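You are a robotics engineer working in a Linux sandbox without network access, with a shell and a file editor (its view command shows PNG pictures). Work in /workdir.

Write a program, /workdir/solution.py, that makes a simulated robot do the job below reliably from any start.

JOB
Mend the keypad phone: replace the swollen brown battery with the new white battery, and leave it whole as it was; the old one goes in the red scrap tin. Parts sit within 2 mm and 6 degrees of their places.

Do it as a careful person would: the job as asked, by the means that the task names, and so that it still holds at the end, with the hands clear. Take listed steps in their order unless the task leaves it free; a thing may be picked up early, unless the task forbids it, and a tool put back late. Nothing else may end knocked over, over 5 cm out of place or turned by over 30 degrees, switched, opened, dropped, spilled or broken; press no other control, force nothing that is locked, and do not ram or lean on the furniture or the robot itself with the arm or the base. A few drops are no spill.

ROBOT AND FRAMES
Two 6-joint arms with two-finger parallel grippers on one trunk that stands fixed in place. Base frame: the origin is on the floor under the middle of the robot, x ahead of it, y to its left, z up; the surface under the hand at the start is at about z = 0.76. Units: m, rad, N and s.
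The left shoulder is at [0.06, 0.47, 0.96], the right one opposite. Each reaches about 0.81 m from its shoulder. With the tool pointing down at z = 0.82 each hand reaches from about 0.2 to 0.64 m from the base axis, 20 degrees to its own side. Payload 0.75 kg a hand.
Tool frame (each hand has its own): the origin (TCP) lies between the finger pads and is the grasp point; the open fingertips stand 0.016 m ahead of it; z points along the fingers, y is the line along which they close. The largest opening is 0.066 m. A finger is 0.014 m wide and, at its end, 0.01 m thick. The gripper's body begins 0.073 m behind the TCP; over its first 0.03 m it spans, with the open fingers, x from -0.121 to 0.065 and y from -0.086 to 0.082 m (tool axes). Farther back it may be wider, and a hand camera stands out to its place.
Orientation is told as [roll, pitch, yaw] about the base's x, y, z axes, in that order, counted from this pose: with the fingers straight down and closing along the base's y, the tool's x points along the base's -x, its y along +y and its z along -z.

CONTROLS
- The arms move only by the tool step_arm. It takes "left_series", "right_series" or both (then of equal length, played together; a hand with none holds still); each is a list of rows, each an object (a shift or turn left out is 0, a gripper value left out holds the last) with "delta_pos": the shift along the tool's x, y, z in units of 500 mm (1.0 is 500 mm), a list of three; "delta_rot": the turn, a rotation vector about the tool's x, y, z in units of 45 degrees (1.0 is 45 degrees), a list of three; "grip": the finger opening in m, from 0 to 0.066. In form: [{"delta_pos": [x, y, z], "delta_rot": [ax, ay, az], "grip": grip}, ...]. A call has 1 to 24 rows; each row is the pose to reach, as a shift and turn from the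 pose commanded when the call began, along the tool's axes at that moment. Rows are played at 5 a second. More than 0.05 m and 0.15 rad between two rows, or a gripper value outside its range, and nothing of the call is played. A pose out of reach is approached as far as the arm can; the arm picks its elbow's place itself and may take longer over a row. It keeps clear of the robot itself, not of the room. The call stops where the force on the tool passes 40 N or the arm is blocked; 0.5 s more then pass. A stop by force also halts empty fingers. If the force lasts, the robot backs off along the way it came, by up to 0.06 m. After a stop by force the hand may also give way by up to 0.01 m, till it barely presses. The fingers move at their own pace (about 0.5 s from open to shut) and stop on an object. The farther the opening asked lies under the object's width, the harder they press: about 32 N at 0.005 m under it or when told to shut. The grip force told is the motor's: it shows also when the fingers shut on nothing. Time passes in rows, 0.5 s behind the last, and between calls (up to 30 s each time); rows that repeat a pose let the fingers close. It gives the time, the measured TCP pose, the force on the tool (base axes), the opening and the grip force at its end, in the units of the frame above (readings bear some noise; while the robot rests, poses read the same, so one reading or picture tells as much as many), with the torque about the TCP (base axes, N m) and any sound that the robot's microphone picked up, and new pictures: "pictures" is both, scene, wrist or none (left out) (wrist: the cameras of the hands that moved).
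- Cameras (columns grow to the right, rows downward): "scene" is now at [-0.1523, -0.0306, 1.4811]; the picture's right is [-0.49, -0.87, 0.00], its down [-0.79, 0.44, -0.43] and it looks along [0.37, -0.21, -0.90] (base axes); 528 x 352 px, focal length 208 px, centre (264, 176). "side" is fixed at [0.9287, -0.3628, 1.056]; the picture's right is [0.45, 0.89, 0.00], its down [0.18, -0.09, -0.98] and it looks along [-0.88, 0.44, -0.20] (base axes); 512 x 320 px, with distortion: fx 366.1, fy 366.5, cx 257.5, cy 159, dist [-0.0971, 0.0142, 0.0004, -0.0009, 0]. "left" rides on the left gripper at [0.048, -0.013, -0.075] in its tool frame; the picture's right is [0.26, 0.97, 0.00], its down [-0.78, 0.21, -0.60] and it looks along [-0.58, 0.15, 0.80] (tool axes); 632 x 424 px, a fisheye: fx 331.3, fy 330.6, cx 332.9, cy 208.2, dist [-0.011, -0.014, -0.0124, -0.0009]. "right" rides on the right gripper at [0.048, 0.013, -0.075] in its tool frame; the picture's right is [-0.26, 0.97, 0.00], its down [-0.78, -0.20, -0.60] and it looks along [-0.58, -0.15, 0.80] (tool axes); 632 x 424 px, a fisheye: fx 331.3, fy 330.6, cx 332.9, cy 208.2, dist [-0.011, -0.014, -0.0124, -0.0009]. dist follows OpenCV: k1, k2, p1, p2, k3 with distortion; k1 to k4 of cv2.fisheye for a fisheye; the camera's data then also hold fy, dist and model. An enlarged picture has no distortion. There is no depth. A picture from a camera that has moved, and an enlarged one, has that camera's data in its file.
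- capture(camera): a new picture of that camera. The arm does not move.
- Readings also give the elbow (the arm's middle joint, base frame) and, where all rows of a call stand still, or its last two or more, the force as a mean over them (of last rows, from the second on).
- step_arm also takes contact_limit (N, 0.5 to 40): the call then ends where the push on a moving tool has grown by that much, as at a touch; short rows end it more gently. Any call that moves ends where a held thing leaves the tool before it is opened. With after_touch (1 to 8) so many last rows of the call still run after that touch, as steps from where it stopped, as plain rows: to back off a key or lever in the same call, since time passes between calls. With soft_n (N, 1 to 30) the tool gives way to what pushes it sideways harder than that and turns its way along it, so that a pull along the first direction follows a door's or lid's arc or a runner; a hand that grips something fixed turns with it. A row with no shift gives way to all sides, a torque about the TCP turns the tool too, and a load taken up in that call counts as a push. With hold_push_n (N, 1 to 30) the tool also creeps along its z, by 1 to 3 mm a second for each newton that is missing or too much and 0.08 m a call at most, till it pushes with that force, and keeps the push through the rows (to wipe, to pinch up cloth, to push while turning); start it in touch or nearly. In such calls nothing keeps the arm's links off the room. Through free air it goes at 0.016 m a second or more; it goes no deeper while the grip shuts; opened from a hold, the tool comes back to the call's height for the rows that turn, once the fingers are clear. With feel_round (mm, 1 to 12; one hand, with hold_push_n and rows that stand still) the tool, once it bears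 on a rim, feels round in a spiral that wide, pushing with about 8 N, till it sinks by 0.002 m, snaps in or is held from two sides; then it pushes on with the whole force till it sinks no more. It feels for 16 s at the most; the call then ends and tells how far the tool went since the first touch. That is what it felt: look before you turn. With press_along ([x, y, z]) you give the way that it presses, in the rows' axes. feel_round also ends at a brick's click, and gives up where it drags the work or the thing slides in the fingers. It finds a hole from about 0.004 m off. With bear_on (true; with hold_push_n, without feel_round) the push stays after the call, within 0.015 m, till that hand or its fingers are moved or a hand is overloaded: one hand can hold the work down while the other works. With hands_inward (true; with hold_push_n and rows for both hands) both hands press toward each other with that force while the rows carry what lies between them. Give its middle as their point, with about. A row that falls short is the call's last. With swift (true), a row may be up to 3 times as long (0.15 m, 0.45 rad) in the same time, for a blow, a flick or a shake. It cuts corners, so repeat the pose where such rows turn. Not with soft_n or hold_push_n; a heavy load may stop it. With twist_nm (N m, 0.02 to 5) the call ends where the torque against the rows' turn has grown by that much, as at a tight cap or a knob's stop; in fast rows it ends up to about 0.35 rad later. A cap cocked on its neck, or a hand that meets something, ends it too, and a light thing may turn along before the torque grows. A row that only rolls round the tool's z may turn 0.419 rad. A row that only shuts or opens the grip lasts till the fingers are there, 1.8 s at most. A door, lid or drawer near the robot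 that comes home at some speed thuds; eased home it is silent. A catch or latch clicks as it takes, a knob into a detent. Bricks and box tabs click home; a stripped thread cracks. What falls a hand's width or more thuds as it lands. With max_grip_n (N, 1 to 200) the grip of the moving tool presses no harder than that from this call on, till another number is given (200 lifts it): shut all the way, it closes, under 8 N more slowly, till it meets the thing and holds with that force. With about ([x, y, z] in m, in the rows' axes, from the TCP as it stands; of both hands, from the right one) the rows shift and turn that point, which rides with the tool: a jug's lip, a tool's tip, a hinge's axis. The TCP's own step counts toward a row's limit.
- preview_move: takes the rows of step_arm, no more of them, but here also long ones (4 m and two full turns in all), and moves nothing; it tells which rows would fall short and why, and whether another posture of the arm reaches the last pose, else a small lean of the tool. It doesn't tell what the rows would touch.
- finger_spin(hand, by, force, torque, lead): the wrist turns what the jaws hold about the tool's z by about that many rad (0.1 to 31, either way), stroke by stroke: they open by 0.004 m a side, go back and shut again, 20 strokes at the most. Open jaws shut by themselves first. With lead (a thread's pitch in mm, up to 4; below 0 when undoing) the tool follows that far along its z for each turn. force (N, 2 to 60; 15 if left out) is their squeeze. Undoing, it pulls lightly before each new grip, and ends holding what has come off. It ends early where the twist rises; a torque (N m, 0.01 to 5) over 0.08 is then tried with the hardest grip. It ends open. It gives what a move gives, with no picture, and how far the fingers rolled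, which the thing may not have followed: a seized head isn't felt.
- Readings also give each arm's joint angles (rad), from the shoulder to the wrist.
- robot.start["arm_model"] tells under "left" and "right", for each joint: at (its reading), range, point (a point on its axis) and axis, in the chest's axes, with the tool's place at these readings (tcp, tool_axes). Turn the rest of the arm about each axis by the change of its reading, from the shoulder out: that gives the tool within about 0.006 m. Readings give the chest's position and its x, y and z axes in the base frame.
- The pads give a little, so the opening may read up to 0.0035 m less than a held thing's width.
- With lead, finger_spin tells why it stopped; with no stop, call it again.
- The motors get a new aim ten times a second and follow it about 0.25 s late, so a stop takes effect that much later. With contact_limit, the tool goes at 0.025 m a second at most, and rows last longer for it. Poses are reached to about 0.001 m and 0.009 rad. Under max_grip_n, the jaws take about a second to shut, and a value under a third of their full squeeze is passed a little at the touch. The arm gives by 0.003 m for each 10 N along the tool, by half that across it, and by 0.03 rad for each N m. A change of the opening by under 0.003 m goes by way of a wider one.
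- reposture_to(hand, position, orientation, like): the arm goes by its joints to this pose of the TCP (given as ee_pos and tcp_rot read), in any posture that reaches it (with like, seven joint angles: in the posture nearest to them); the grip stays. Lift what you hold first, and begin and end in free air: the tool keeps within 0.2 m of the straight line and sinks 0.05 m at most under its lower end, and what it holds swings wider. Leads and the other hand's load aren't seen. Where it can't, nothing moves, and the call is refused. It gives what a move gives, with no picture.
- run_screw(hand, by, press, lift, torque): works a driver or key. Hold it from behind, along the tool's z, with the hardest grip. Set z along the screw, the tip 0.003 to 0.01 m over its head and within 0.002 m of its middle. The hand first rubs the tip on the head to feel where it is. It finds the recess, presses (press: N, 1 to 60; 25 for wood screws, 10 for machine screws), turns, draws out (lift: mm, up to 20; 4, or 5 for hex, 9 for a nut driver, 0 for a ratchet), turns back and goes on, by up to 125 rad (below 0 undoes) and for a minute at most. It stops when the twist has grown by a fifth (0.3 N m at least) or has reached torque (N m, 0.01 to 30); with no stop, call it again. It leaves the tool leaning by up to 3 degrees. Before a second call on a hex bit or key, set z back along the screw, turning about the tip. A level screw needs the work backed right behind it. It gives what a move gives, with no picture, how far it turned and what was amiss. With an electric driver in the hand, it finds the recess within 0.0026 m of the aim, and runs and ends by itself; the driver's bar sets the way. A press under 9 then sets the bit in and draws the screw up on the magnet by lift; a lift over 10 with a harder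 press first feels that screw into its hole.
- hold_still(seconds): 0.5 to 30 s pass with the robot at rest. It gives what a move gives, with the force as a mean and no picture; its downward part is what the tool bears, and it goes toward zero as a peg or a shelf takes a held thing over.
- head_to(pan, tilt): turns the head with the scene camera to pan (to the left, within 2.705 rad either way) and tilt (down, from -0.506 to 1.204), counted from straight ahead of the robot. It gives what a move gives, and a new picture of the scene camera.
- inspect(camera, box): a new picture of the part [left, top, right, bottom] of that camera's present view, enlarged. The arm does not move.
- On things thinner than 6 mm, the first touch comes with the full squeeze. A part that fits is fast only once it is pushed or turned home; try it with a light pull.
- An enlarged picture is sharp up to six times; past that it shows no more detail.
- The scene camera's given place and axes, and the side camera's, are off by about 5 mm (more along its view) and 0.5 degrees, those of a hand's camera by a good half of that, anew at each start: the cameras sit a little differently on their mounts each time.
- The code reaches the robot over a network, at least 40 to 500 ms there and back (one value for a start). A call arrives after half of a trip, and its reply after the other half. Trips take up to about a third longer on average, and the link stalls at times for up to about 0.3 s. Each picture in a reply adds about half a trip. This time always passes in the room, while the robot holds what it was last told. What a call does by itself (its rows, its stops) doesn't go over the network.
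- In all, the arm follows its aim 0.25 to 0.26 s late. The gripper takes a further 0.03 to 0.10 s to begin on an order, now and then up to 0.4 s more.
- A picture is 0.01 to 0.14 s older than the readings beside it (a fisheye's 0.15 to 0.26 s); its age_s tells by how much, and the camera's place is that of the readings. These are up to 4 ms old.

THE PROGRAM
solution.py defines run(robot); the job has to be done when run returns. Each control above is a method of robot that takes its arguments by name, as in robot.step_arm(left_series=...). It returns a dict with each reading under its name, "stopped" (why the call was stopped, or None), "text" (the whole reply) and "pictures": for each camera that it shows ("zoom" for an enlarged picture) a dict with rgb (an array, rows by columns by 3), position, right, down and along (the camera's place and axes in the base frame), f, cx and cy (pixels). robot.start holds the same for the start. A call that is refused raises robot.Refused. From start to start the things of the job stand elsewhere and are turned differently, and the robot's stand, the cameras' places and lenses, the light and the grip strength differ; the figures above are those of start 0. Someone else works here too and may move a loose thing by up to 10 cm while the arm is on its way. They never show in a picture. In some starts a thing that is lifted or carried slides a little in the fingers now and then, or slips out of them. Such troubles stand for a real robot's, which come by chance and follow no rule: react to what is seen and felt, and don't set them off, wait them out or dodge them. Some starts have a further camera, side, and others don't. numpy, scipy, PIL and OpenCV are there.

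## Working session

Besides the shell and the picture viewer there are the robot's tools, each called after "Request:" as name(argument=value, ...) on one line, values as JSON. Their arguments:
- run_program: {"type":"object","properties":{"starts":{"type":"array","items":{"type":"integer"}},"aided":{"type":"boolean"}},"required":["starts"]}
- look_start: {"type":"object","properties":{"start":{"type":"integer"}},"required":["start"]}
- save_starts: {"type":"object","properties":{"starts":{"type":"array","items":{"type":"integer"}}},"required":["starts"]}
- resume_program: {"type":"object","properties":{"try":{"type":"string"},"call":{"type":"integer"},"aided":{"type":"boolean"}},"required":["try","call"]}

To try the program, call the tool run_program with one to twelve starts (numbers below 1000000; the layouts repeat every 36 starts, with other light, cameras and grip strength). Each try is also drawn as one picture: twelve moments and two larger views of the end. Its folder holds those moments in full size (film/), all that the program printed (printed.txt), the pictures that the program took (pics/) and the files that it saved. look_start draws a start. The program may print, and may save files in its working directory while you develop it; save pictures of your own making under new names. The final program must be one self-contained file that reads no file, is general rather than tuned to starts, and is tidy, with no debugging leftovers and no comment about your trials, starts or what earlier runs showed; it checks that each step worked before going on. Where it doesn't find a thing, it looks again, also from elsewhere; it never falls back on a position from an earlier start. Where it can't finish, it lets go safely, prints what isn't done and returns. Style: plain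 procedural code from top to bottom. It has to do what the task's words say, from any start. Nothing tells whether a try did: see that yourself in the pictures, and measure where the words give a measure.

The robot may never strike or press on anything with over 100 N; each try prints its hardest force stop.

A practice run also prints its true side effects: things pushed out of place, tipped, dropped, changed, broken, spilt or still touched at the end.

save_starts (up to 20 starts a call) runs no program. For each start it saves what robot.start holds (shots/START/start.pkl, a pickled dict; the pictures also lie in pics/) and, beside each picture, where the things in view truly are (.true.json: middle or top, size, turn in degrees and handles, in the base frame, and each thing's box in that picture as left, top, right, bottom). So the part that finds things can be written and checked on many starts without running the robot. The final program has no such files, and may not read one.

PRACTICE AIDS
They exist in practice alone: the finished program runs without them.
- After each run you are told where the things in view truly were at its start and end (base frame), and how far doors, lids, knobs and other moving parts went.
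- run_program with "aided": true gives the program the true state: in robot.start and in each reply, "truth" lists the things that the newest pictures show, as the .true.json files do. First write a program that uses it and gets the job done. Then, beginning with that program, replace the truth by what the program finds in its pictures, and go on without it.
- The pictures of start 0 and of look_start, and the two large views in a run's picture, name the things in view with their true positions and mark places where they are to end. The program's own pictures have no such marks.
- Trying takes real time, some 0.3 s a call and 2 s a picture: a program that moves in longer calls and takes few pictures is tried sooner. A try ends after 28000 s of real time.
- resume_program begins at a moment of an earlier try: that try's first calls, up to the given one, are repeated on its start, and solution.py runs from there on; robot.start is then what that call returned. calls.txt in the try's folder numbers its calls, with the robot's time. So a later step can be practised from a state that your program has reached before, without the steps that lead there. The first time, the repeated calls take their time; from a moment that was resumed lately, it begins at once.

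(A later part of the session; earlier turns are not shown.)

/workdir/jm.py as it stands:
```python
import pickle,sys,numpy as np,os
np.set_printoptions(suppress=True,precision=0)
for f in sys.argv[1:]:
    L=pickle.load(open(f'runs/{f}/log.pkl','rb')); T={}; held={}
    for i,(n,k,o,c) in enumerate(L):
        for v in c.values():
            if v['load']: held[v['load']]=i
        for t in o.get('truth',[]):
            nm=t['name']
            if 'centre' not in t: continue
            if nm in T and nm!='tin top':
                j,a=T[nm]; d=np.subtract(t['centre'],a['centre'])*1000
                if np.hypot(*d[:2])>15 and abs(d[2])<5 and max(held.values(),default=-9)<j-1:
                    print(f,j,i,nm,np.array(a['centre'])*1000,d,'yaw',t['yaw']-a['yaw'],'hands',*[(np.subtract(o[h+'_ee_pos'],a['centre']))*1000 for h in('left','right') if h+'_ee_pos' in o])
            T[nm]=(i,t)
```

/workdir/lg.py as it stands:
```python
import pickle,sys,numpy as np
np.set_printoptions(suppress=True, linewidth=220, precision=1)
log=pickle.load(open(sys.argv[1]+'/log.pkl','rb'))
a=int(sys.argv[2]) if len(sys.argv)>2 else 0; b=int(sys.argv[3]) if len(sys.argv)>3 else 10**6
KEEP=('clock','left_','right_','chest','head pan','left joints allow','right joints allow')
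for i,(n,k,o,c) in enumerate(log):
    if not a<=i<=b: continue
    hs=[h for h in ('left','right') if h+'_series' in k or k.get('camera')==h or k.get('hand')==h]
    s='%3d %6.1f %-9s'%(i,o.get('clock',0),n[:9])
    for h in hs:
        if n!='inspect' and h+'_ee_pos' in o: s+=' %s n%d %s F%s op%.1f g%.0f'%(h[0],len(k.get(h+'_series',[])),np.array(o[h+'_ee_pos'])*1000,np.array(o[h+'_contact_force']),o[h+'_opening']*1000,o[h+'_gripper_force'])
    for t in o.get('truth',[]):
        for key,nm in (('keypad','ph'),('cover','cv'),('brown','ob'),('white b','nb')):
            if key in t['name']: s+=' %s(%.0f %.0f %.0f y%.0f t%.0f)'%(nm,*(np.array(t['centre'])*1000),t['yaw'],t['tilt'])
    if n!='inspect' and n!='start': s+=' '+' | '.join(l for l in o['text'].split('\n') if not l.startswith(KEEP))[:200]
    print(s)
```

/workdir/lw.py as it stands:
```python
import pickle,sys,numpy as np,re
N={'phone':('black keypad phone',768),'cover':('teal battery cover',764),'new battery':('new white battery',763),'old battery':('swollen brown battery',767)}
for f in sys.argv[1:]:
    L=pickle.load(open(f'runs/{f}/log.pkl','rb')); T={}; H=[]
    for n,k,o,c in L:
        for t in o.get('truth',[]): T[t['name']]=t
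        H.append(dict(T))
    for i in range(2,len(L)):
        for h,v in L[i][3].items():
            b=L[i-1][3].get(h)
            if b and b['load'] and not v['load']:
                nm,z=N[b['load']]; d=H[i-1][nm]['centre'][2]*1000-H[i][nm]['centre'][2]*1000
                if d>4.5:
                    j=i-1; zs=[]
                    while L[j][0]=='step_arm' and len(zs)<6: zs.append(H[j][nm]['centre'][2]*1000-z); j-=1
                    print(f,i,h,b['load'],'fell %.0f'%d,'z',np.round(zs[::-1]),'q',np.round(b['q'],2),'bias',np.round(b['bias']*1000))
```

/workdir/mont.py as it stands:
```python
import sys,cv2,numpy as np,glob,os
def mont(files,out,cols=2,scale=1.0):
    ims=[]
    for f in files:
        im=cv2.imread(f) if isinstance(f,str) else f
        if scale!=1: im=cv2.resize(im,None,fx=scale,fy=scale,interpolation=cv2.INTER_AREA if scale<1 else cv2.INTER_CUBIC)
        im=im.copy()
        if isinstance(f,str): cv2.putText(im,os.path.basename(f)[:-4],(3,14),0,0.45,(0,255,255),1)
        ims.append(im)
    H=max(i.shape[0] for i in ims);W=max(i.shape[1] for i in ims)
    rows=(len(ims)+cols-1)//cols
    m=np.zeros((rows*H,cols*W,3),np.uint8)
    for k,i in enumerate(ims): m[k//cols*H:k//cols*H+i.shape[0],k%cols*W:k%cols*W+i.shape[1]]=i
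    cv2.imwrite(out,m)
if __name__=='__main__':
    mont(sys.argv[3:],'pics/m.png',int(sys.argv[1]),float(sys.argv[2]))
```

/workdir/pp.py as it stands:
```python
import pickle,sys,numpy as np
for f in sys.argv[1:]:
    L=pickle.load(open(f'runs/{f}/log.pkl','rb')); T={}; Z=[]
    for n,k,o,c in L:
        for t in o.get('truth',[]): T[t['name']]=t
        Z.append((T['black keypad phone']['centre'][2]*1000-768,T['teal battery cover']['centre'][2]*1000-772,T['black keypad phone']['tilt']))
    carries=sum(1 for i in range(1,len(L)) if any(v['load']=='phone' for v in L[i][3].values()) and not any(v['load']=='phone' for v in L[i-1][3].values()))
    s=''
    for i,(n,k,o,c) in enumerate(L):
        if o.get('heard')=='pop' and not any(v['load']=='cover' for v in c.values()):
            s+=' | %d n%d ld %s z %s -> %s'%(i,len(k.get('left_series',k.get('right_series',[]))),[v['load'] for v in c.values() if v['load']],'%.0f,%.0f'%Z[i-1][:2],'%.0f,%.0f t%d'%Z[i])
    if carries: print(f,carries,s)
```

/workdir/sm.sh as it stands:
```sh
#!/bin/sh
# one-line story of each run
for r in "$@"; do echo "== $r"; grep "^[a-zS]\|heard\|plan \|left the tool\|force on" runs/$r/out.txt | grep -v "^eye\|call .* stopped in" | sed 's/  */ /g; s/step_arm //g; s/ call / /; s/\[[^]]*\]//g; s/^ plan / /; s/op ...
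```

Request:
run_program(starts=[13,36,37,42,47,49,54,57,63,66,70,71], aided=true)

```text
start 13: the program ran to its end; ended at 485 s after 226 calls; force stops 0; side effects: none; picture: runs/038_start13/film.png
truly, at the start (base frame, m): black keypad phone middle [0.504, 0.058, 0.768], turned -91.0 degrees; new white battery middle [0.353, 0.076, 0.763], turned -113.0 degrees; teal battery cover middle [0.485, 0.059, 0.772], turned -91.0 degrees; tin top [0.439, -0.074, 0.764], turned 166.0 degrees; red scrap tin middle [0.439, -0.074, 0.774], turned 166.0 degrees; battery rest middle [0.456, 0.162, 0.766], turned -110.0 degrees
truly, at the end (base frame, m): black keypad phone middle [0.506, 0.063, 0.768], turned -90.0 degrees; new white battery middle [0.486, 0.063, 0.77], turned -89.0 degrees; teal battery cover middle [0.487, 0.063, 0.772], turned -90.0 degrees; swollen brown battery middle [0.438, -0.084, 0.767], turned -148.0 degrees; tin top [0.441, -0.075, 0.764], turned 167.0 degrees; battery rest middle [0.456, 0.162, 0.766], turned -110.0 degrees; red scrap tin middle [0.441, -0.075, 0.774], turned 167.0 degrees; red opened phone middle [0.635, 0.42, 0.764], turned -90.0 degrees
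truly, parts that move: power bank button slides from 0 (shut) to 2 (open) mm: -0 at the start, -0 to -0 on the way, -0 at the end; soldering iron power button slides from 0 (shut) to 2 (open) mm: -0 at the start, -0 to -0 on the way, -0 at the end; charger lid turns from 0 (shut) to 105 (open) degrees: -0 at the start, -0 to -0 on the way, -0 at the end; hot plate dial turns from -50 (shut) to 50 (open) degrees: -50 at the start, -50 to -50 on the way, -50 at the end; charger power button slides from 0 (shut) to 2 (open) mm: -0 at the start, -0 to -0 on the way, -0 at the end
The phone is mended.

start 36: the program ran to its end; ended at 479 s after 183 calls; force stops 0; side effects: none; picture: runs/038_start36/film.png
truly, at the start (base frame, m): black keypad phone middle [0.432, -0.051, 0.768], turned -119.0 degrees; new white battery middle [0.302, -0.066, 0.763], turned 111.0 degrees; teal battery cover middle [0.415, -0.042, 0.772], turned -119.0 degrees; tin top [0.342, -0.183, 0.764], turned -106.0 degrees; battery rest middle [0.295, 0.046, 0.766], turned -96.0 degrees; red scrap tin middle [0.342, -0.183, 0.774], turned -106.0 degrees; charging board middle [0.55, -0.01, 0.763], turned -86.0 degrees; cordless soldering iron middle [0.693, -0.215, 0.786], turned 0.0 degrees; soldering iron rest middle [0.674, -0.215, 0.774], turned 0.0 degrees; red opened phone middle [0.535, 0.32, 0.764], turned -90.0 degrees; wireless power bank middle [0.695, -0.12, 0.769], turned -90.0 degrees; hot plate dial middle [0.685, 0.172, 0.788], turned to -50.0 degrees (shut -50.0, open 50.0); charger power button middle [0.677, -0.032, 0.785], slid to -0.0 (shut 0.0, open 0.002)
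truly, at the end (base frame, m): black keypad phone middle [0.433, -0.047, 0.768], turned -120.0 degrees; new white battery middle [0.416, -0.036, 0.77], turned -120.0 degrees; teal battery cover middle [0.417, -0.037, 0.772], turned -120.0 degrees; swollen brown battery middle [0.348, -0.185, 0.767], turned 162.0 degrees; tin top [0.349, -0.183, 0.764], turned -106.0 degrees; red scrap tin middle [0.349, -0.183, 0.774], turned -106.0 degrees; red opened phone middle [0.535, 0.32, 0.764], turned -90.0 degrees; battery rest middle [0.295, 0.046, 0.766], turned -96.0 degrees; cordless soldering iron middle [0.693, -0.215, 0.786], turned 0.0 degrees; hot plate power button middle [0.693, 0.298, 0.791], slid to -0.0 (shut 0.0, open 0.002); gold back cover middle [0.68, 0.405, 0.763], turned -4.0 degrees
truly, parts that move: hot plate dial turns from -50 (shut) to 50 (open) degrees: -50 at the start, -50 to -50 on the way, -50 at the end; charger power button slides from 0 (shut) to 2 (open) mm: -0 at the start, -0 to -0 on the way, -0 at the end; hot plate power button slides from 0 (shut) to 2 (open) mm: -0 at the start, -0 to -0 on the way, -0 at the end; soldering iron power button slides from 0 (shut) to 2 (open) mm: -0 at the start, -0 to -0 on the way, -0 at the end; power bank button slides from 0 (shut) to 2 (open) mm: -0 at the start, -0 to -0 on the way, -0 at the end; charger lid turns from 0 (shut) to 105 (open) degrees: -0 at the start, -0 to -0 on the way, -0 at the end
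Setback: the new battery is not where it was
The phone is mended.

start 37: the program ran to its end; ended at 470 s after 218 calls; force stops 0; side effects: none; picture: runs/038_start37/film.png
truly, at the start (base frame, m): black keypad phone middle [0.436, 0.109, 0.768], turned -104.0 degrees; new white battery middle [0.313, -0.134, 0.763], turned 70.0 degrees; teal battery cover middle [0.418, 0.114, 0.772], turned -104.0 degrees; tin top [0.468, -0.162, 0.764], turned -121.0 degrees; red opened phone middle [0.585, 0.27, 0.764], turned -90.0 degrees; red scrap tin middle [0.468, -0.162, 0.774], turned -121.0 degrees; battery rest middle [0.484, -0.001, 0.766], turned -107.0 degrees; charging board middle [0.6, -0.06, 0.763], turned -86.0 degrees
truly, at the end (base frame, m): black keypad phone middle [0.433, 0.106, 0.768], turned -107.0 degrees; new white battery middle [0.414, 0.111, 0.77], turned -107.0 degrees; teal battery cover middle [0.416, 0.111, 0.772], turned -107.0 degrees; swollen brown battery middle [0.47, -0.158, 0.767], turned 171.0 degrees; tin top [0.468, -0.162, 0.764], turned -121.0 degrees; red scrap tin middle [0.468, -0.162, 0.774], turned -121.0 degrees; red opened phone middle [0.585, 0.27, 0.764], turned -90.0 degrees; power bank button middle [0.664, -0.195, 0.779], slid to -0.0 (shut 0.0, open 0.002)
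truly, parts that move: power bank button slides from 0 (shut) to 2 (open) mm: -0 at the start, -0 to -0 on the way, -0 at the end; soldering iron power button slides from 0 (shut) to 2 (open) mm: -0 at the start, -0 to -0 on the way, -0 at the end; hot plate dial turns from -50 (shut) to 50 (open) degrees: -50 at the start, -50 to -50 on the way, -50 at the end; hot plate power button slides from 0 (shut) to 2 (open) mm: -0 at the start, -0 to -0 on the way, -0 at the end; charger lid turns from 0 (shut) to 105 (open) degrees: -0 at the start, -0 to -0 on the way, -0 at the end
The phone is mended.

start 42: the program ran to its end; ended at 579 s after 222 calls; force stops 0; side effects: none; picture: runs/038_start42/film.png
truly, at the start (base frame, m): black keypad phone middle [0.365, -0.085, 0.768], turned -86.0 degrees; new white battery middle [0.382, 0.06, 0.766], turned -96.0 degrees; teal battery cover middle [0.346, -0.087, 0.772], turned -86.0 degrees; tin top [0.357, -0.182, 0.764], turned -86.0 degrees; battery rest middle [0.333, 0.084, 0.766], turned -86.0 degrees; red scrap tin middle [0.357, -0.182, 0.774], turned -86.0 degrees; charging board middle [0.6, -0.01, 0.763], turned -86.0 degrees; red opened phone middle [0.585, 0.32, 0.764], turned -90.0 degrees; cordless soldering iron middle [0.743, -0.215, 0.786], turned 0.0 degrees; soldering iron rest middle [0.724, -0.215, 0.774], turned 0.0 degrees
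truly, at the end (base frame, m): black keypad phone middle [0.364, -0.082, 0.768], turned -86.0 degrees; new white battery middle [0.344, -0.083, 0.77], turned -86.0 degrees; teal battery cover middle [0.345, -0.083, 0.772], turned -86.0 degrees; swollen brown battery middle [0.356, -0.18, 0.767], turned 162.0 degrees; tin top [0.357, -0.182, 0.764], turned -86.0 degrees; red scrap tin middle [0.357, -0.182, 0.774], turned -86.0 degrees; battery rest middle [0.333, 0.084, 0.766], turned -86.0 degrees; red opened phone middle [0.585, 0.32, 0.764], turned -90.0 degrees
truly, parts that move: power bank button slides from 0 (shut) to 2 (open) mm: -0 at the start, -0 to -0 on the way, -0 at the end; charger power button slides from 0 (shut) to 2 (open) mm: -0 at the start, -0 to -0 on the way, -0 at the end; charger lid turns from 0 (shut) to 105 (open) degrees: -0 at the start, -0 to -0 on the way, -0 at the end; hot plate dial turns from -50 (shut) to 50 (open) degrees: -50 at the start, -50 to -50 on the way, -50 at the end; hot plate power button slides from 0 (shut) to 2 (open) mm: -0 at the start, -0 to -0 on the way, -0 at the end
The phone is mended.

start 47: the program ran to its end; ended at 606 s after 249 calls; force stops 0; side effects: none; picture: runs/038_start47/film.png
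truly, at the start (base frame, m): black keypad phone middle [0.407, -0.015, 0.768], turned -91.0 degrees; new white battery middle [0.422, 0.146, 0.765], turned 54.0 degrees; teal battery cover middle [0.388, -0.015, 0.772], turned -91.0 degrees; tin top [0.349, -0.126, 0.764], turned -112.0 degrees; battery rest middle [0.448, 0.098, 0.766], turned -66.0 degrees; red scrap tin middle [0.349, -0.126, 0.774], turned -112.0 degrees; charging board middle [0.6, 0.04, 0.763], turned -86.0 degrees
truly, at the end (base frame, m): black keypad phone middle [0.402, -0.004, 0.768], turned -82.0 degrees; new white battery middle [0.382, -0.007, 0.77], turned -82.0 degrees; teal battery cover middle [0.383, -0.007, 0.772], turned -82.0 degrees; swollen brown battery middle [0.344, -0.129, 0.767], turned -21.0 degrees; tin top [0.349, -0.126, 0.764], turned -112.0 degrees; red scrap tin middle [0.349, -0.126, 0.774], turned -112.0 degrees; red opened phone middle [0.585, 0.37, 0.764], turned -90.0 degrees; battery rest middle [0.448, 0.098, 0.766], turned -66.0 degrees
truly, parts that move: power bank button slides from 0 (shut) to 2 (open) mm: -0 at the start, -0 to -0 on the way, -0 at the end; charger lid turns from 0 (shut) to 105 (open) degrees: -0 at the start, -0 to -0 on the way, -0 at the end; hot plate dial turns from -50 (shut) to 50 (open) degrees: -50 at the start, -50 to -50 on the way, -50 at the end; charger power button slides from 0 (shut) to 2 (open) mm: -0 at the start, -0 to -0 on the way, -0 at the end; soldering iron power button slides from 0 (shut) to 2 (open) mm: -0 at the start, -0 to -0 on the way, -0 at the end; hot plate power button slides from 0 (shut) to 2 (open) mm: -0 at the start, -0 to -0 on the way, -0 at the end
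Setback: the new battery is not where it was
Setback: the left arm stopped short: stopped in row 10 (left hand): the held thing left the tool; the commanded pose is now the measured one
The phone is mended.

start 49: the program ran to its end; ended at 568 s after 265 calls; force stops 0; side effects: none; picture: runs/038_start49/film.png
truly, at the start (base frame, m): black keypad phone middle [0.504, 0.058, 0.768], turned -91.0 degrees; new white battery middle [0.353, 0.076, 0.763], turned -113.0 degrees; teal battery cover middle [0.485, 0.059, 0.772], turned -91.0 degrees; tin top [0.439, -0.074, 0.764], turned 166.0 degrees; red scrap tin middle [0.439, -0.074, 0.774], turned 166.0 degrees; battery rest middle [0.456, 0.162, 0.766], turned -110.0 degrees; red opened phone middle [0.635, 0.42, 0.764], turned -90.0 degrees; charging board middle [0.65, 0.09, 0.763], turned -86.0 degrees; hot plate dial middle [0.785, 0.272, 0.788], turned to -50.0 degrees (shut -50.0, open 50.0)
truly, at the end (base frame, m): black keypad phone middle [0.509, 0.057, 0.768], turned -90.0 degrees; new white battery middle [0.489, 0.058, 0.77], turned -91.0 degrees; teal battery cover middle [0.49, 0.057, 0.772], turned -90.0 degrees; swollen brown battery middle [0.445, -0.076, 0.767], turned -126.0 degrees; tin top [0.444, -0.077, 0.764], turned 167.0 degrees; battery rest middle [0.456, 0.162, 0.766], turned -110.0 degrees; red scrap tin middle [0.444, -0.077, 0.774], turned 167.0 degrees; red opened phone middle [0.635, 0.42, 0.764], turned -90.0 degrees
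truly, parts that move: hot plate dial turns from -50 (shut) to 50 (open) degrees: -50 at the start, -50 to -50 on the way, -50 at the end; power bank button slides from 0 (shut) to 2 (open) mm: -0 at the start, -0 to -0 on the way, -0 at the end; charger lid turns from 0 (shut) to 105 (open) degrees: -0 at the start, -0 to -0 on the way, -0 at the end; charger power button slides from 0 (shut) to 2 (open) mm: -0 at the start, -0 to -0 on the way, -0 at the end; hot plate power button slides from 0 (shut) to 2 (open) mm: -0 at the start, -0 to -0 on the way, -0 at the end
Setback: the left arm stopped short: stopped in row 10 (left hand): the held thing left the tool; the commanded pose is now the measured one
Setback: the cover is not where it was
The phone is mended.

start 54: the program ran to its end; ended at 471 s after 222 calls; force stops 0; side effects: none; picture: runs/038_start54/film.png
truly, at the start (base frame, m): black keypad phone middle [0.339, -0.015, 0.768], turned -86.0 degrees; new white battery middle [0.425, 0.17, 0.765], turned -162.0 degrees; teal battery cover middle [0.32, -0.016, 0.772], turned -86.0 degrees; tin top [0.372, -0.133, 0.764], turned -94.0 degrees; red scrap tin middle [0.372, -0.133, 0.774], turned -94.0 degrees; battery rest middle [0.429, 0.103, 0.766], turned -113.0 degrees; charging board middle [0.55, 0.04, 0.763], turned -86.0 degrees; power bank button middle [0.614, -0.095, 0.779], slid to -0.0 (shut 0.0, open 0.002); red opened phone middle [0.535, 0.37, 0.764], turned -90.0 degrees; cordless soldering iron middle [0.693, -0.165, 0.786], turned 0.0 degrees; hot plate dial middle [0.685, 0.222, 0.788], turned to -50.0 degrees (shut -50.0, open 50.0); soldering iron rest middle [0.674, -0.165, 0.774], turned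 0.0 degrees; charger power button middle [0.677, 0.018, 0.785], slid to -0.0 (shut 0.0, open 0.002)
truly, at the end (base frame, m): black keypad phone middle [0.335, -0.015, 0.768], turned -83.0 degrees; new white battery middle [0.315, -0.018, 0.77], turned -83.0 degrees; teal battery cover middle [0.317, -0.018, 0.772], turned -83.0 degrees; swollen brown battery middle [0.377, -0.131, 0.767], turned -28.0 degrees; tin top [0.376, -0.132, 0.764], turned -94.0 degrees; red opened phone middle [0.535, 0.37, 0.764], turned -90.0 degrees; red scrap tin middle [0.376, -0.132, 0.774], turned -94.0 degrees; battery rest middle [0.429, 0.103, 0.766], turned -113.0 degrees; hot plate power button middle [0.693, 0.348, 0.791], slid to -0.0 (shut 0.0, open 0.002); gold back cover middle [0.68, 0.455, 0.763], turned -4.0 degrees
truly, parts that move: power bank button slides from 0 (shut) to 2 (open) mm: -0 at the start, -0 to -0 on the way, -0 at the end; hot plate dial turns from -50 (shut) to 50 (open) degrees: -50 at the start, -50 to -50 on the way, -50 at the end; charger power button slides from 0 (shut) to 2 (open) mm: -0 at the start, -0 to -0 on the way, -0 at the end; hot plate power button slides from 0 (shut) to 2 (open) mm: -0 at the start, -0 to -0 on the way, -0 at the end; charger lid turns from 0 (shut) to 105 (open) degrees: -0 at the start, -0 to -0 on the way, -0 at the end
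The phone is mended.

start 57: the program ran to its end; ended at 466 s after 220 calls; force stops 0; side effects: none; picture: runs/038_start57/film.png
truly, at the start (base frame, m): black keypad phone middle [0.388, 0.029, 0.768], turned -96.0 degrees; new white battery middle [0.417, 0.121, 0.763], turned -43.0 degrees; teal battery cover middle [0.37, 0.031, 0.772], turned -96.0 degrees; tin top [0.467, -0.089, 0.764], turned -84.0 degrees; red scrap tin middle [0.467, -0.089, 0.774], turned -84.0 degrees; battery rest middle [0.538, 0.138, 0.766], turned -63.0 degrees; charging board middle [0.65, 0.09, 0.763], turned -86.0 degrees; red opened phone middle [0.635, 0.42, 0.764], turned -90.0 degrees; soldering iron power button middle [0.725, -0.115, 0.796], slid to -0.0 (shut 0.0, open 0.002); power bank button middle [0.714, -0.045, 0.779], slid to -0.0 (shut 0.0, open 0.002)
truly, at the end (base frame, m): black keypad phone middle [0.384, 0.036, 0.768], turned -97.0 degrees; new white battery middle [0.364, 0.038, 0.77], turned -98.0 degrees; teal battery cover middle [0.366, 0.038, 0.772], turned -97.0 degrees; swollen brown battery middle [0.467, -0.086, 0.767], turned -174.0 degrees; tin top [0.467, -0.089, 0.764], turned -84.0 degrees; red scrap tin middle [0.467, -0.089, 0.774], turned -84.0 degrees; battery rest middle [0.538, 0.138, 0.766], turned -63.0 degrees; red opened phone middle [0.635, 0.42, 0.764], turned -90.0 degrees
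truly, parts that move: soldering iron power button slides from 0 (shut) to 2 (open) mm: -0 at the start, -0 to -0 on the way, -0 at the end; power bank button slides from 0 (shut) to 2 (open) mm: -0 at the start, -0 to -0 on the way, -0 at the end; charger lid turns from 0 (shut) to 105 (open) degrees: -0 at the start, -0 to -0 on the way, -0 at the end; hot plate dial turns from -50 (shut) to 50 (open) degrees: -50 at the start, -50 to -50 on the way, -50 at the end
Setback: the left arm stopped short: stopped in row 4 (left hand): the held thing left the tool; the commanded pose is now the measured one
The phone is mended.

start 63: the program ran to its end; ended at 742 s after 357 calls; force stops 0; side effects: none; picture: runs/038_start63/film.png
truly, at the start (base frame, m): black keypad phone middle [0.452, -0.047, 0.768], turned -91.0 degrees; new white battery middle [0.331, -0.16, 0.763], turned -81.0 degrees; teal battery cover middle [0.434, -0.047, 0.772], turned -91.0 degrees; tin top [0.477, -0.161, 0.764], turned -61.0 degrees; battery rest middle [0.313, 0.052, 0.766], turned -100.0 degrees; red scrap tin middle [0.477, -0.161, 0.774], turned -61.0 degrees; soldering iron power button middle [0.675, -0.215, 0.796], slid to -0.0 (shut 0.0, open 0.002); power bank button middle [0.664, -0.145, 0.779], slid to -0.0 (shut 0.0, open 0.002); cordless soldering iron middle [0.742, -0.215, 0.786], turned 0.0 degrees; charging board middle [0.6, -0.01, 0.763], turned -86.0 degrees; soldering iron rest middle [0.724, -0.215, 0.774], turned 0.0 degrees
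truly, at the end (base frame, m): black keypad phone middle [0.45, -0.046, 0.768], turned -85.0 degrees; new white battery middle [0.43, -0.048, 0.77], turned -85.0 degrees; teal battery cover middle [0.431, -0.047, 0.772], turned -85.0 degrees; swollen brown battery middle [0.475, -0.162, 0.767], turned 27.0 degrees; tin top [0.477, -0.161, 0.764], turned -61.0 degrees; red scrap tin middle [0.477, -0.161, 0.774], turned -61.0 degrees; red opened phone middle [0.585, 0.32, 0.764], turned -90.0 degrees; battery rest middle [0.313, 0.052, 0.766], turned -100.0 degrees; soldering iron power button middle [0.675, -0.215, 0.796], slid to -0.0 (shut 0.0, open 0.002)
truly, parts that move: soldering iron power button slides from 0 (shut) to 2 (open) mm: -0 at the start, -0 to -0 on the way, -0 at the end; power bank button slides from 0 (shut) to 2 (open) mm: -0 at the start, -0 to -0 on the way, -0 at the end; charger power button slides from 0 (shut) to 2 (open) mm: -0 at the start, -0 to -0 on the way, -0 at the end; charger lid turns from 0 (shut) to 105 (open) degrees: -0 at the start, -0 to -0 on the way, -0 at the end; hot plate dial turns from -50 (shut) to 50 (open) degrees: -50 at the start, -50 to -50 on the way, -50 at the end
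Setback: the cover does not go into its place
Setback: the phone does not sit in the fingers as it should
Setback: the fingers do not get down to the phone
The phone is mended.

start 66: the program ran to its end; ended at 537 s after 246 calls; force stops 0; side effects: none; picture: runs/038_start66/film.png
truly, at the start (base frame, m): black keypad phone middle [0.338, -0.027, 0.768], turned -74.0 degrees; new white battery middle [0.385, 0.128, 0.765], turned 164.0 degrees; teal battery cover middle [0.32, -0.032, 0.772], turned -74.0 degrees; tin top [0.352, -0.137, 0.764], turned -88.0 degrees; red scrap tin middle [0.352, -0.137, 0.774], turned -88.0 degrees; soldering iron power button middle [0.675, -0.165, 0.796], slid to -0.0 (shut 0.0, open 0.002); power bank button middle [0.664, -0.095, 0.779], slid to -0.0 (shut 0.0, open 0.002); cordless soldering iron middle [0.743, -0.165, 0.786], turned 0.0 degrees; soldering iron rest middle [0.724, -0.165, 0.774], turned 0.0 degrees; charging board middle [0.6, 0.04, 0.763], turned -86.0 degrees; battery rest middle [0.445, 0.131, 0.766], turned -112.0 degrees; wireless power bank middle [0.745, -0.07, 0.769], turned -90.0 degrees
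truly, at the end (base frame, m): black keypad phone middle [0.333, -0.029, 0.768], turned -75.0 degrees; new white battery middle [0.314, -0.035, 0.77], turned -75.0 degrees; teal battery cover middle [0.315, -0.034, 0.772], turned -75.0 degrees; swollen brown battery middle [0.344, -0.136, 0.767], turned 1.0 degrees; tin top [0.349, -0.135, 0.764], turned -88.0 degrees; red scrap tin middle [0.349, -0.135, 0.774], turned -88.0 degrees; battery rest middle [0.446, 0.131, 0.766], turned -112.0 degrees; red opened phone middle [0.585, 0.37, 0.764], turned -90.0 degrees
truly, parts that move: soldering iron power button slides from 0 (shut) to 2 (open) mm: -0 at the start, -0 to -0 on the way, -0 at the end; power bank button slides from 0 (shut) to 2 (open) mm: -0 at the start, -0 to -0 on the way, -0 at the end; charger power button slides from 0 (shut) to 2 (open) mm: -0 at the start, -0 to -0 on the way, -0 at the end; charger lid turns from 0 (shut) to 105 (open) degrees: -0 at the start, -0 to -0 on the way, -0 at the end; hot plate dial turns from -50 (shut) to 50 (open) degrees: -50 at the start, -50 to -50 on the way, -50 at the end
Setback: the cover is not where it was
The phone is mended.

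start 70: the program ran to its end; ended at 530 s after 226 calls; force stops 0; side effects: none; picture: runs/038_start70/film.png
truly, at the start (base frame, m): black keypad phone middle [0.346, -0.012, 0.768], turned -66.0 degrees; new white battery middle [0.331, 0.126, 0.763], turned 146.0 degrees; teal battery cover middle [0.329, -0.019, 0.772], turned -66.0 degrees; tin top [0.393, -0.142, 0.764], turned -99.0 degrees; red scrap tin middle [0.393, -0.142, 0.774], turned -99.0 degrees; battery rest middle [0.476, 0.038, 0.766], turned -86.0 degrees; power bank button middle [0.664, -0.095, 0.779], slid to -0.0 (shut 0.0, open 0.002); charging board middle [0.6, 0.04, 0.763], turned -86.0 degrees; cordless soldering iron middle [0.743, -0.165, 0.786], turned 0.0 degrees; soldering iron rest middle [0.724, -0.165, 0.774], turned 0.0 degrees; wireless power bank middle [0.745, -0.07, 0.769], turned -90.0 degrees
truly, at the end (base frame, m): black keypad phone middle [0.344, -0.013, 0.768], turned -64.0 degrees; new white battery middle [0.326, -0.022, 0.77], turned -63.0 degrees; teal battery cover middle [0.327, -0.021, 0.772], turned -63.0 degrees; swollen brown battery middle [0.393, -0.143, 0.767], turned -31.0 degrees; tin top [0.393, -0.141, 0.764], turned -99.0 degrees; red scrap tin middle [0.393, -0.141, 0.774], turned -99.0 degrees; red opened phone middle [0.585, 0.37, 0.764], turned -90.0 degrees; battery rest middle [0.476, 0.038, 0.766], turned -86.0 degrees
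truly, parts that move: power bank button slides from 0 (shut) to 2 (open) mm: -0 at the start, -0 to -0 on the way, -0 at the end; charger power button slides from 0 (shut) to 2 (open) mm: -0 at the start, -0 to -0 on the way, -0 at the end; charger lid turns from 0 (shut) to 105 (open) degrees: -0 at the start, -0 to -0 on the way, -0 at the end; hot plate dial turns from -50 (shut) to 50 (open) degrees: -50 at the start, -50 to -50 on the way, -50 at the end
The phone is mended.

start 71: the program ran to its end; ended at 530 s after 262 calls; force stops 0; side effects: none; picture: runs/038_start71/film.png
truly, at the start (base frame, m): black keypad phone middle [0.447, 0.02, 0.768], turned -92.0 degrees; new white battery middle [0.341, 0.126, 0.77], turned 143.0 degrees; teal battery cover middle [0.429, 0.021, 0.772], turned -92.0 degrees; tin top [0.454, -0.107, 0.764], turned -94.0 degrees; battery rest middle [0.377, 0.137, 0.766], turned -80.0 degrees; charging board middle [0.6, 0.04, 0.763], turned -86.0 degrees; red scrap tin middle [0.454, -0.107, 0.774], turned -94.0 degrees; red opened phone middle [0.585, 0.37, 0.764], turned -90.0 degrees; hot plate dial middle [0.735, 0.222, 0.788], turned to -50.0 degrees (shut -50.0, open 50.0); charger power button middle [0.727, 0.018, 0.785], slid to -0.0 (shut 0.0, open 0.002); power bank button middle [0.664, -0.095, 0.779], slid to -0.0 (shut 0.0, open 0.002); hot plate power button middle [0.743, 0.348, 0.791], slid to -0.0 (shut 0.0, open 0.002)
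truly, at the end (base frame, m): black keypad phone middle [0.451, 0.02, 0.768], turned -89.0 degrees; new white battery middle [0.431, 0.02, 0.77], turned -90.0 degrees; teal battery cover middle [0.433, 0.02, 0.772], turned -89.0 degrees; swollen brown battery middle [0.459, -0.102, 0.767], turned 176.0 degrees; tin top [0.454, -0.107, 0.764], turned -94.0 degrees; battery rest middle [0.377, 0.137, 0.766], turned -80.0 degrees; red opened phone middle [0.585, 0.37, 0.764], turned -90.0 degrees; red scrap tin middle [0.454, -0.107, 0.774], turned -94.0 degrees
truly, parts that move: hot plate dial turns from -50 (shut) to 50 (open) degrees: -50 at the start, -50 to -50 on the way, -50 at the end; charger power button slides from 0 (shut) to 2 (open) mm: -0 at the start, -0 to -0 on the way, -0 at the end; power bank button slides from 0 (shut) to 2 (open) mm: -0 at the start, -0 to -0 on the way, -0 at the end; hot plate power button slides from 0 (shut) to 2 (open) mm: -0 at the start, -0 to -0 on the way, -0 at the end; charger lid turns from 0 (shut) to 105 (open) degrees: -0 at the start, -0 to -0 on the way, -0 at the end; soldering iron power button slides from 0 (shut) to 2 (open) mm: -0 at the start, -0 to -0 on the way, -0 at the end
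Setback: the left arm stopped short: stopped in row 10 (left hand): the held thing left the tool; the commanded pose is now the measured one
The phone is mended.
```

```bash
cd /workdir; export OMP_NUM_THREADS=1 && mkdir -p old/v6 && cp a_*.py old/v6/ && R=$(cd runs; ls -d 038_*) && python3 ev.py $R; python3 lw.py $R; python3 pp.py $R | grep "|"; python3 jm.py $R | cut -c1-100; ./sm.sh 038_start63;  for r in runs/038_*; do echo -n "${r#runs/}: "; grep "seated\|^SETBACK.*go into" $r/out.txt | sed 's/seated//; s/\[//; s/\]//' | awk '/SETBACK/{printf "SB "; next}{printf "(%.1f %.1f %.1f) ",$1,$2,$3}'; echo; done
```

```text
038_start13 bat [-0.1  0.   0. ] y1 t0 cov [-0.3  0.   0. ] y0 t0 old 9 ph 5mm/1 tin 2mm/1 rest 0mm/0 F28 ps 227
038_start36 bat [-0.3  1.   0. ] y0 t0 cov [-0.2  0.7  0. ] y0 t0 old 2 ph 4mm/-1 tin 7mm/0 rest 0mm/0 F28 ps 184
038_start37 bat [ 0.3 -0.8  0. ] y0 t0 cov [ 1.  -0.2  0. ] y0 t0 old 4 ph 4mm/-3 tin 0mm/0 rest 0mm/0 F27 ps 219
038_start42 bat [-0.1  0.4  0. ] y0 t0 cov [-0.3  0.3  0. ] y0 t0 old 2 ph 3mm/0 tin 0mm/0 rest 0mm/0 F31 ps 223
038_start47 bat [-0.3 -0.2  0. ] y0 t0 cov [-0.5 -0.3  0. ] y0 t0 old 6 ph 12mm/9 tin 0mm/0 rest 0mm/0 F34 ps 250
038_start49 bat [-0.1  1.   0. ] y-1 t0 cov [-0.3  0.   0. ] y0 t0 old 1 ph 5mm/1 tin 6mm/1 rest 0mm/0 F28 ps 266
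038_start54 bat [-0.3 -0.5  0. ] y0 t0 cov [ 0.5 -0.8  0. ] y0 t0 old 1 ph 4mm/3 tin 4mm/0 rest 0mm/0 F28 ps 223
038_start57 bat [-0.2 -0.5  0. ] y-1 t0 cov [ 0.6 -0.2  0. ] y0 t0 old 3 ph 8mm/-1 tin 0mm/0 rest 0mm/0 F27 ps 221
038_start63 bat [-0.2 -0.2  0. ] y0 t0 cov [-0.3  0.7  0. ] y0 t0 old 2 ph 2mm/6 tin 0mm/0 rest 0mm/0 F26 ps 358
038_start66 bat [-0.  -0.9  0. ] y0 t0 cov [ 0.  -0.2  0. ] y0 t0 old 5 ph 5mm/-1 tin 4mm/0 rest 1mm/0 F28 ps 247
038_start70 bat [-0.2 -0.2  0. ] y1 t0 cov [-0.1  0.3  0. ] y1 t0 old 2 ph 2mm/2 tin 1mm/0 rest 0mm/0 F26 ps 227
038_start71 bat [-0.1  0.3  0. ] y-1 t0 cov [0.7 0.3 0. ] y0 t0 old 7 ph 4mm/3 tin 0mm/0 rest 0mm/0 F26 ps 263
038_start36 81 82 new white battery [302. -66. 763.] [-67. -46.   0.] yaw 1.0 hands [ -3. 427. 216.]
038_start37 95 96 new white battery [ 313. -134.  763.] [-18.  53.   0.] yaw 0.0 hands [-13. 494. 21
038_start47 96 97 new white battery [422. 146. 765.] [-68.  12.  -2.] yaw 32.0 hands [ 6.  3. 53.] [
038_start49 173 174 teal battery cover [343. 179. 764.] [21. 98.  0.] yaw 0.0 hands [-1. -2. 62.] [ 
038_start63 102 103 teal battery cover [316. -60. 764.] [-31. -28.   0.] yaw 0.0 hands [-17. 420. 21
038_start66 146 147 teal battery cover [304.  96. 764.] [-11. -52.   0.] yaw -8.0 hands [ 2.  4. 60.
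== 038_start63
OPEN 0; opening 100; shift 0.586 ;OPEN 27; opening 0.357; 55 pop;OPEN 67;SCRAP 72; old stop 2.448 Rn-0.15  direct 1.76 Rn-0.30;SCRAP 93;FIT 98; new stop 0.489 Rn-0.00  direct 0.14 Rn-0.15;FIT 122;CLOSE 131; cover stop 0.519 Rn+0.15  direct 0.24 RF+0.30;SETBACK the cover does not go into its place;CLOSE 185; cover stop 1.067 Rn+0.15  direct 0.84 RF+0.15;CLOSE 222; 238 snap; phone stop 1.843 Rn-0.45@48  direct 1.49 Rn-0.45@48;SETBACK the phone does not sit in the fingers as it should;CLOSE 257; phone stop 1.783 Ln+0.45@48  direct 1.34 Rn-0.45@48;SETBACK the fingers do not get down to the phone;CLOSE 289; phone stop 2.173 Ln+0.45@48  direct 1.75 Rn-0.45@48;CLOSE 335;
038_start13: (0.7 -0.1 1.0) (0.4 0.2 1.1) 
038_start36: (0.2 0.6 -0.0) (2.5 0.1 5.9) (1.3 0.4 5.3) (0.2 0.2 0.4) 
038_start37: (0.1 -0.5 0.7) (0.1 0.0 0.5) 
038_start42: (0.4 -0.1 0.5) (0.5 -0.0 0.9) 
038_start47: (-0.1 -0.6 -0.1) (0.0 -0.1 0.6) 
038_start49: (0.8 0.6 -0.2) (0.2 -0.1 -0.6) 
038_start54: (0.4 -0.3 -0.1) (0.3 0.0 0.3) 
038_start57: (0.3 -0.1 0.1) 
038_start63: (0.4 -0.3 0.4) (3.6 -0.9 7.0) (0.8 -0.4 7.2) (1.6 0.8 7.0) (1.2 0.3 6.2) SB (1.3 -0.2 6.4) (-0.0 -0.3 1.7) 
038_start66: (-0.3 -0.4 -0.3) (-1.3 -3.4 4.6) (0.4 0.0 0.6) 
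038_start70: (-0.9 0.0 -0.5) (0.3 -0.7 5.6) (0.7 0.0 -0.2) 
038_start71: (2.4 0.5 -0.4) (0.6 0.1 0.5) 
```

```bash
cd /workdir && export OMP_NUM_THREADS=1; python3 jm.py 038_start63 038_start37; python3 lg.py runs/038_start63 101 105 | cut -c1-200; awk '/heard: snap/,/close_phone call 289/' runs/038_start63/out.txt | grep -v "spy\|TIN 0\|truth [nsr]" | cut -c1-120 | head -70
```

```text
038_start63 102 103 teal battery cover [316. -60. 764.] [-31. -28.   0.] yaw 0.0 hands [-17. 420. 213.] [ 19. -99.  57.]
038_start37 95 96 new white battery [ 313. -134.  763.] [-18.  53.   0.] yaw 0.0 hands [-13. 494. 217.] [-2.  9. 60.]
101  237.8 step_arm  r n15 [443.  -30.1 829.8] F[-5.3 -5.  -1.2] op65.9 g0 ph(445 -10 768 y-18 t0) nb(331 -160 763 y-81 t0) cv(316 -60 764 y31 t0) ob(475 -162 767 y27 t0) 
102    0.0 inspect   ph(445 -10 768 y-18 t0) nb(331 -160 763 y-81 t0) cv(316 -60 764 y31 t0) ob(475 -162 767 y27 t0)
103  243.2 step_arm  r n14 [ 334.9 -158.6  821. ] F[-0.2 -0.5 -1.1] op65.9 g0 ph(445 -10 768 y-18 t0) nb(331 -160 763 y-81 t0) cv(285 -88 764 y31 t0) ob(475 -162 767 y27 t0) 
104    0.0 inspect   ph(445 -10 768 y-18 t0) nb(331 -160 763 y-81 t0) cv(285 -88 764 y31 t0) ob(475 -162 767 y27 t0)
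105  246.4 step_arm  r n7 [ 324.3 -156.4  806. ] F[ 0.   0.7 -0.9] op43.9 g0 ph(445 -10 768 y-18 t0) nb(331 -160 763 y-81 t0) cv(285 -88 764 y31 t0) ob(475 -162 767 y27 t0) 
   call 238 step_arm heard: snap
   press 10 [  6.69   0.24   0.17   0.02 -17.1    0.14] [7.6, 8.1, 17.0]
   seen 117 call 241 other 0.981 d [ 1.48  0.59 -0.4   0.16  0.07  0.09]
   seen 118 call 241 other 0.992 d [-0.38  0.06  0.51  0.03 -0.04  0.06]
   sits [-0.38  0.06  0.51  0.03 -0.04  0.06] 0.981 0.992
   plan phone stop 1.843 right n-0.45@48 [410.   -45.    72.24] direct 1.49 right n-0.45@48
   seen 119 call 246 WHOLE 1.0 d [ 3.03  8.62  3.23  1.27 -2.23 -3.25]
   seen 120 call 248 WHOLE 0.995 d [-0.93 -0.11 -0.22 -0.11 -0.09 -0.07]
   close right 0.028 [ 0.22  1.17 -5.75 -0.22  0.33  0.12]
   seen 121 call 250 WHOLE 0.995 d [-0.16 -1.5   0.73  0.04 -0.09 -0.12]
   close right 0.014 [-0.56 -1.43  1.45 -0.28 -0.11  0.11]
   seen 122 call 252 WHOLE 0.99 d [-0.11  0.53 -0.18  0.11 -0.11  0.04]
   close right 0 [ 1.59  0.59  3.92  0.02 -0.47 -0.28]
   seen 123 call 254 WHOLE 0.995 d [-0.62 -0.48 -0.07 -0.03  0.18  0.12]
   close right (0.016, 0) [-1.09  1.79 -0.95  0.22 -0.05  0.23]
   seen 124 call 257 WHOLE 0.249 d [-1.15 -1.45 -0.62 -0.08  0.17 -0.57]
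   seen 125 call 257 WHOLE 1.0 d [ -2.49   0.96 -14.77   0.03  -0.25  -0.66]
SETBACK the phone does not sit in the fingers as it should
close_phone call 257
      truth black keypad phone [0.447, -0.005, 0.768] 71.0 0
      truth teal battery cover [0.441, -0.023, 0.772] 71.0 0
   seen 126 call 265 COVER 1.0 d [ 4.08  6.17  4.47  0.74 -2.8  -3.55]
   seen 127 call 267 other 0.981 d [-0.62 -0.73 -1.22  0.11  0.14 -0.08]
   seen 128 call 267 other 1.0 d [-0.47  0.09  0.6   0.02 -0.06  0.06]
   sits [-0.47  0.09  0.6   0.02 -0.06  0.06] 0.981 1.0
   seen 129 call 270 WHOLE 0.976 d [-0.84 -0.5  -0.16 -0.01 -0.08 -0.02]
   close right (0.04, 0.026) [-0.49  2.59  3.99 -0.06 -0.05  0.15]
   seen 130 call 272 WHOLE 1.0 d [-1.02 -0.41 -0.33  0.11  0.13 -0.03]
   close right 0.013 [-1.88 -0.25  1.62 -0.27 -0.01  0.17]
   press 10 [  7.63  -1.68   1.6   -0.31 -17.37  -0.07] [5.7, 5.9, 15.6]
   seen 131 call 277 other 0.981 d [ 0.64  1.07 -0.71  0.12  0.06  0.02]
   seen 132 call 277 other 1.0 d [-0.41  0.12  0.52 -0.02 -0.07  0.  ]
   sits [-0.41  0.12  0.52 -0.02 -0.07  0.  ] 0.981 1.0
   plan phone stop 1.783 left n+0.45@48 [410.   -30.    71.89] direct 1.34 right n-0.45@48
   seen 133 call 281 WHOLE 1.0 d [ 2.8   8.13  3.57  1.21 -2.21 -3.68]
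   seen 134 call 283 WHOLE 0.995 d [-1.05 -1.08 -0.04 -0.07 -0.16 -0.18]
   close right 0.028 [ 0.54  2.14  0.42 -0.13  0.27 -0.3 ]
   seen 135 call 285 WHOLE 1.0 d [-0.47  0.28 -1.1   0.03  0.05  0.11]
   close right 0.014 [ 2.6  -0.12  6.01  0.27 -0.57 -0.15]
   seen 136 call 287 WHOLE 0.986 d [-0.44 -1.15  1.91  0.06 -0.15  0.01]
   close right 0 [-0.73  0.73 -1.34 -0.31 -0.16  0.17]
   seen 137 call 289 WHOLE 0.985 d [-0.1   0.79 -0.92  0.05  0.07  0.01]
   close right (0.016, 0) [ 1.91  1.4   4.16  0.43 -0.4  -0.02]
SETBACK the fingers do not get down to the phone
close_phone call 289
```

```bash
cd /workdir && python3 lg.py runs/038_start63 253 259 | cut -c1-200; python3 mont.py 3 0.5 runs/038_start63/seen12[345].jpg
```

```text
253  541.3 step_arm  r n10 [455.8  22.5 786.1] F[-1.1 -0.7 -0.2] op59.6 g0 ph(449 -4 768 y-18 t0) nb(443 -23 770 y-18 t0) cv(444 -21 772 y-18 t0) ob(475 -162 767 y27 t0) 
254    0.0 inspect   ph(449 -4 768 y-18 t0) nb(443 -23 770 y-18 t0) cv(444 -21 772 y-18 t0) ob(475 -162 767 y27 t0)
255  543.2 step_arm  r n3 [457.4  21.8 786. ] F[ 0.8  1.2 -0.4] op49.4 g22 ph(449 -4 768 y-18 t0) nb(443 -23 770 y-18 t0) cv(443 -21 772 y-18 t0) ob(475 -162 767 y27 t0) 
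256  545.9 step_arm  r n10 [456.   23.  801.3] F[ 2.7  1.9 -2. ] op37.9 g0 ph(447 -5 768 y-19 t0) nb(441 -25 770 y-18 t0) cv(441 -23 772 y-19 t0) ob(475 -162 767 y27 t0) 
257    0.0 inspect   ph(447 -5 768 y-19 t0) nb(441 -25 770 y-18 t0) cv(441 -23 772 y-19 t0) ob(475 -162 767 y27 t0)
258  548.9 step_arm  r n3 [456.9  21.9 802.5] F[-1.3 -1.5 -2.1] op59.8 g0 ph(447 -5 768 y-19 t0) nb(441 -25 770 y-18 t0) cv(441 -23 772 y-19 t0) ob(475 -162 767 y27 t0) 
259  550.8 step_arm  r n6 [450.7   1.4 838.3] F[-1.7 -3.1 -1.5] op59.8 g0 ph(447 -5 768 y-19 t0) nb(441 -25 770 y-18 t0) cv(441 -23 772 y-19 t0) ob(475 -162 767 y27 t0) 
```

View /workdir/pics/m.png

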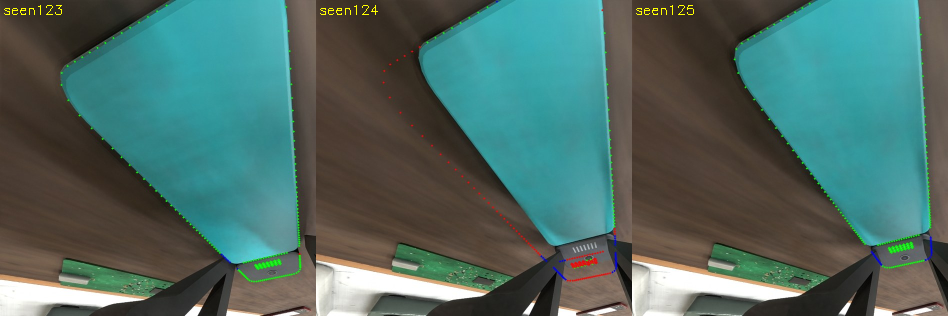

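```bash
cd /workdir && cat rs.py mke.sh e24.py
```

```text
def restore(robot,folder,call):
    """state as it was after `call` in that run"""
    old=pickle.load(open('/workdir/runs/%s/log.pkl'%folder,'rb'))
    rec=Rec(robot); rec.start=old[0][2]; set_up(rec)
    things={t['name']:t for t in (NEW,OLD,COVER,WHOLE)}
    for h,v in old[call+1][3].items(): HANDS[h].update(v,load=things.get(v['load']))
    note(robot.start)
    S=[s for s in pickle.load(open('/workdir/runs/%s/seen.pkl'%folder,'rb'))]
    for c,P in pickle.load(open('/workdir/runs/%s/views.pkl'%folder,'rb')):
        if c<=call+8: PLACES.update(P)
    return rec,old,S
def tru(robot,*names): return ' '.join('%s %s y%.0f t%.0f'%(n[:6],np.array(t['centre'])*1000,t['yaw'],t['tilt']) for n in names for k,t in robot.truth.items() if n in k and 'centre' in t)
#!/bin/sh
cd /workdir; cat a_arm.py a_things.py a_see.py a_find.py a_plan.py a_do.py dev.py rs.py $1 > solution.py; python3 -m py_compile solution.py
def run(robot):
    robot=Rec(robot); set_up(robot); rng=np.random.default_rng(0); D=[]
    for h in HANDS.values():
        home=frame([0.30,0.36*h['side'],0.98],DOWN)
        r=note(robot.reposture_to(hand=h['name'],position=home[:3,3].tolist(),orientation=[0,0,0],like=np.insert(joints_for(h,home),2,0).tolist())); h['aim']=home
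        print(h['name'],gap(home,h['pose'])*1000,r['clock'])
    for h in HANDS.values():
        for p,pitch,yaw in (([0.33,0,0.85],0,0),([0.42,0.04*h['side'],0.85],-0.3,0.3),([0.35,0.15*h['side'],0.85],-0.6,-0.4)):
            G=tips_at(p,turn([0,0,yaw])@turn([0,pitch,0])); h['bias']=SAG
            move(robot,h,raised(G,0.04),0.04)
            for mode,hop in (('hop6',0.006),('hop12',0.012),('flat',0)):
                E=[]
                for k in range(9):
                    goal=frame(rng.normal(size=3)*0.0008)@G
                    move(robot,h,[raised(goal,hop),goal] if hop else goal,0.004,learn=True)
                    E.append(gap(goal@frame(TIP),h['pose']@frame(TIP))*1000)
                E=np.array(E); print(h['name'],p,mode,'first',E[0,:3].round(1),'mean',E[2:,:3].mean(0).round(1),'sd',E[2:].std(0).round(1),'bias',(h['bias']*1000).round(0))
        move(robot,h,frame([0.30,0.36*h['side'],0.98],DOWN),0.04)
    dump()
```

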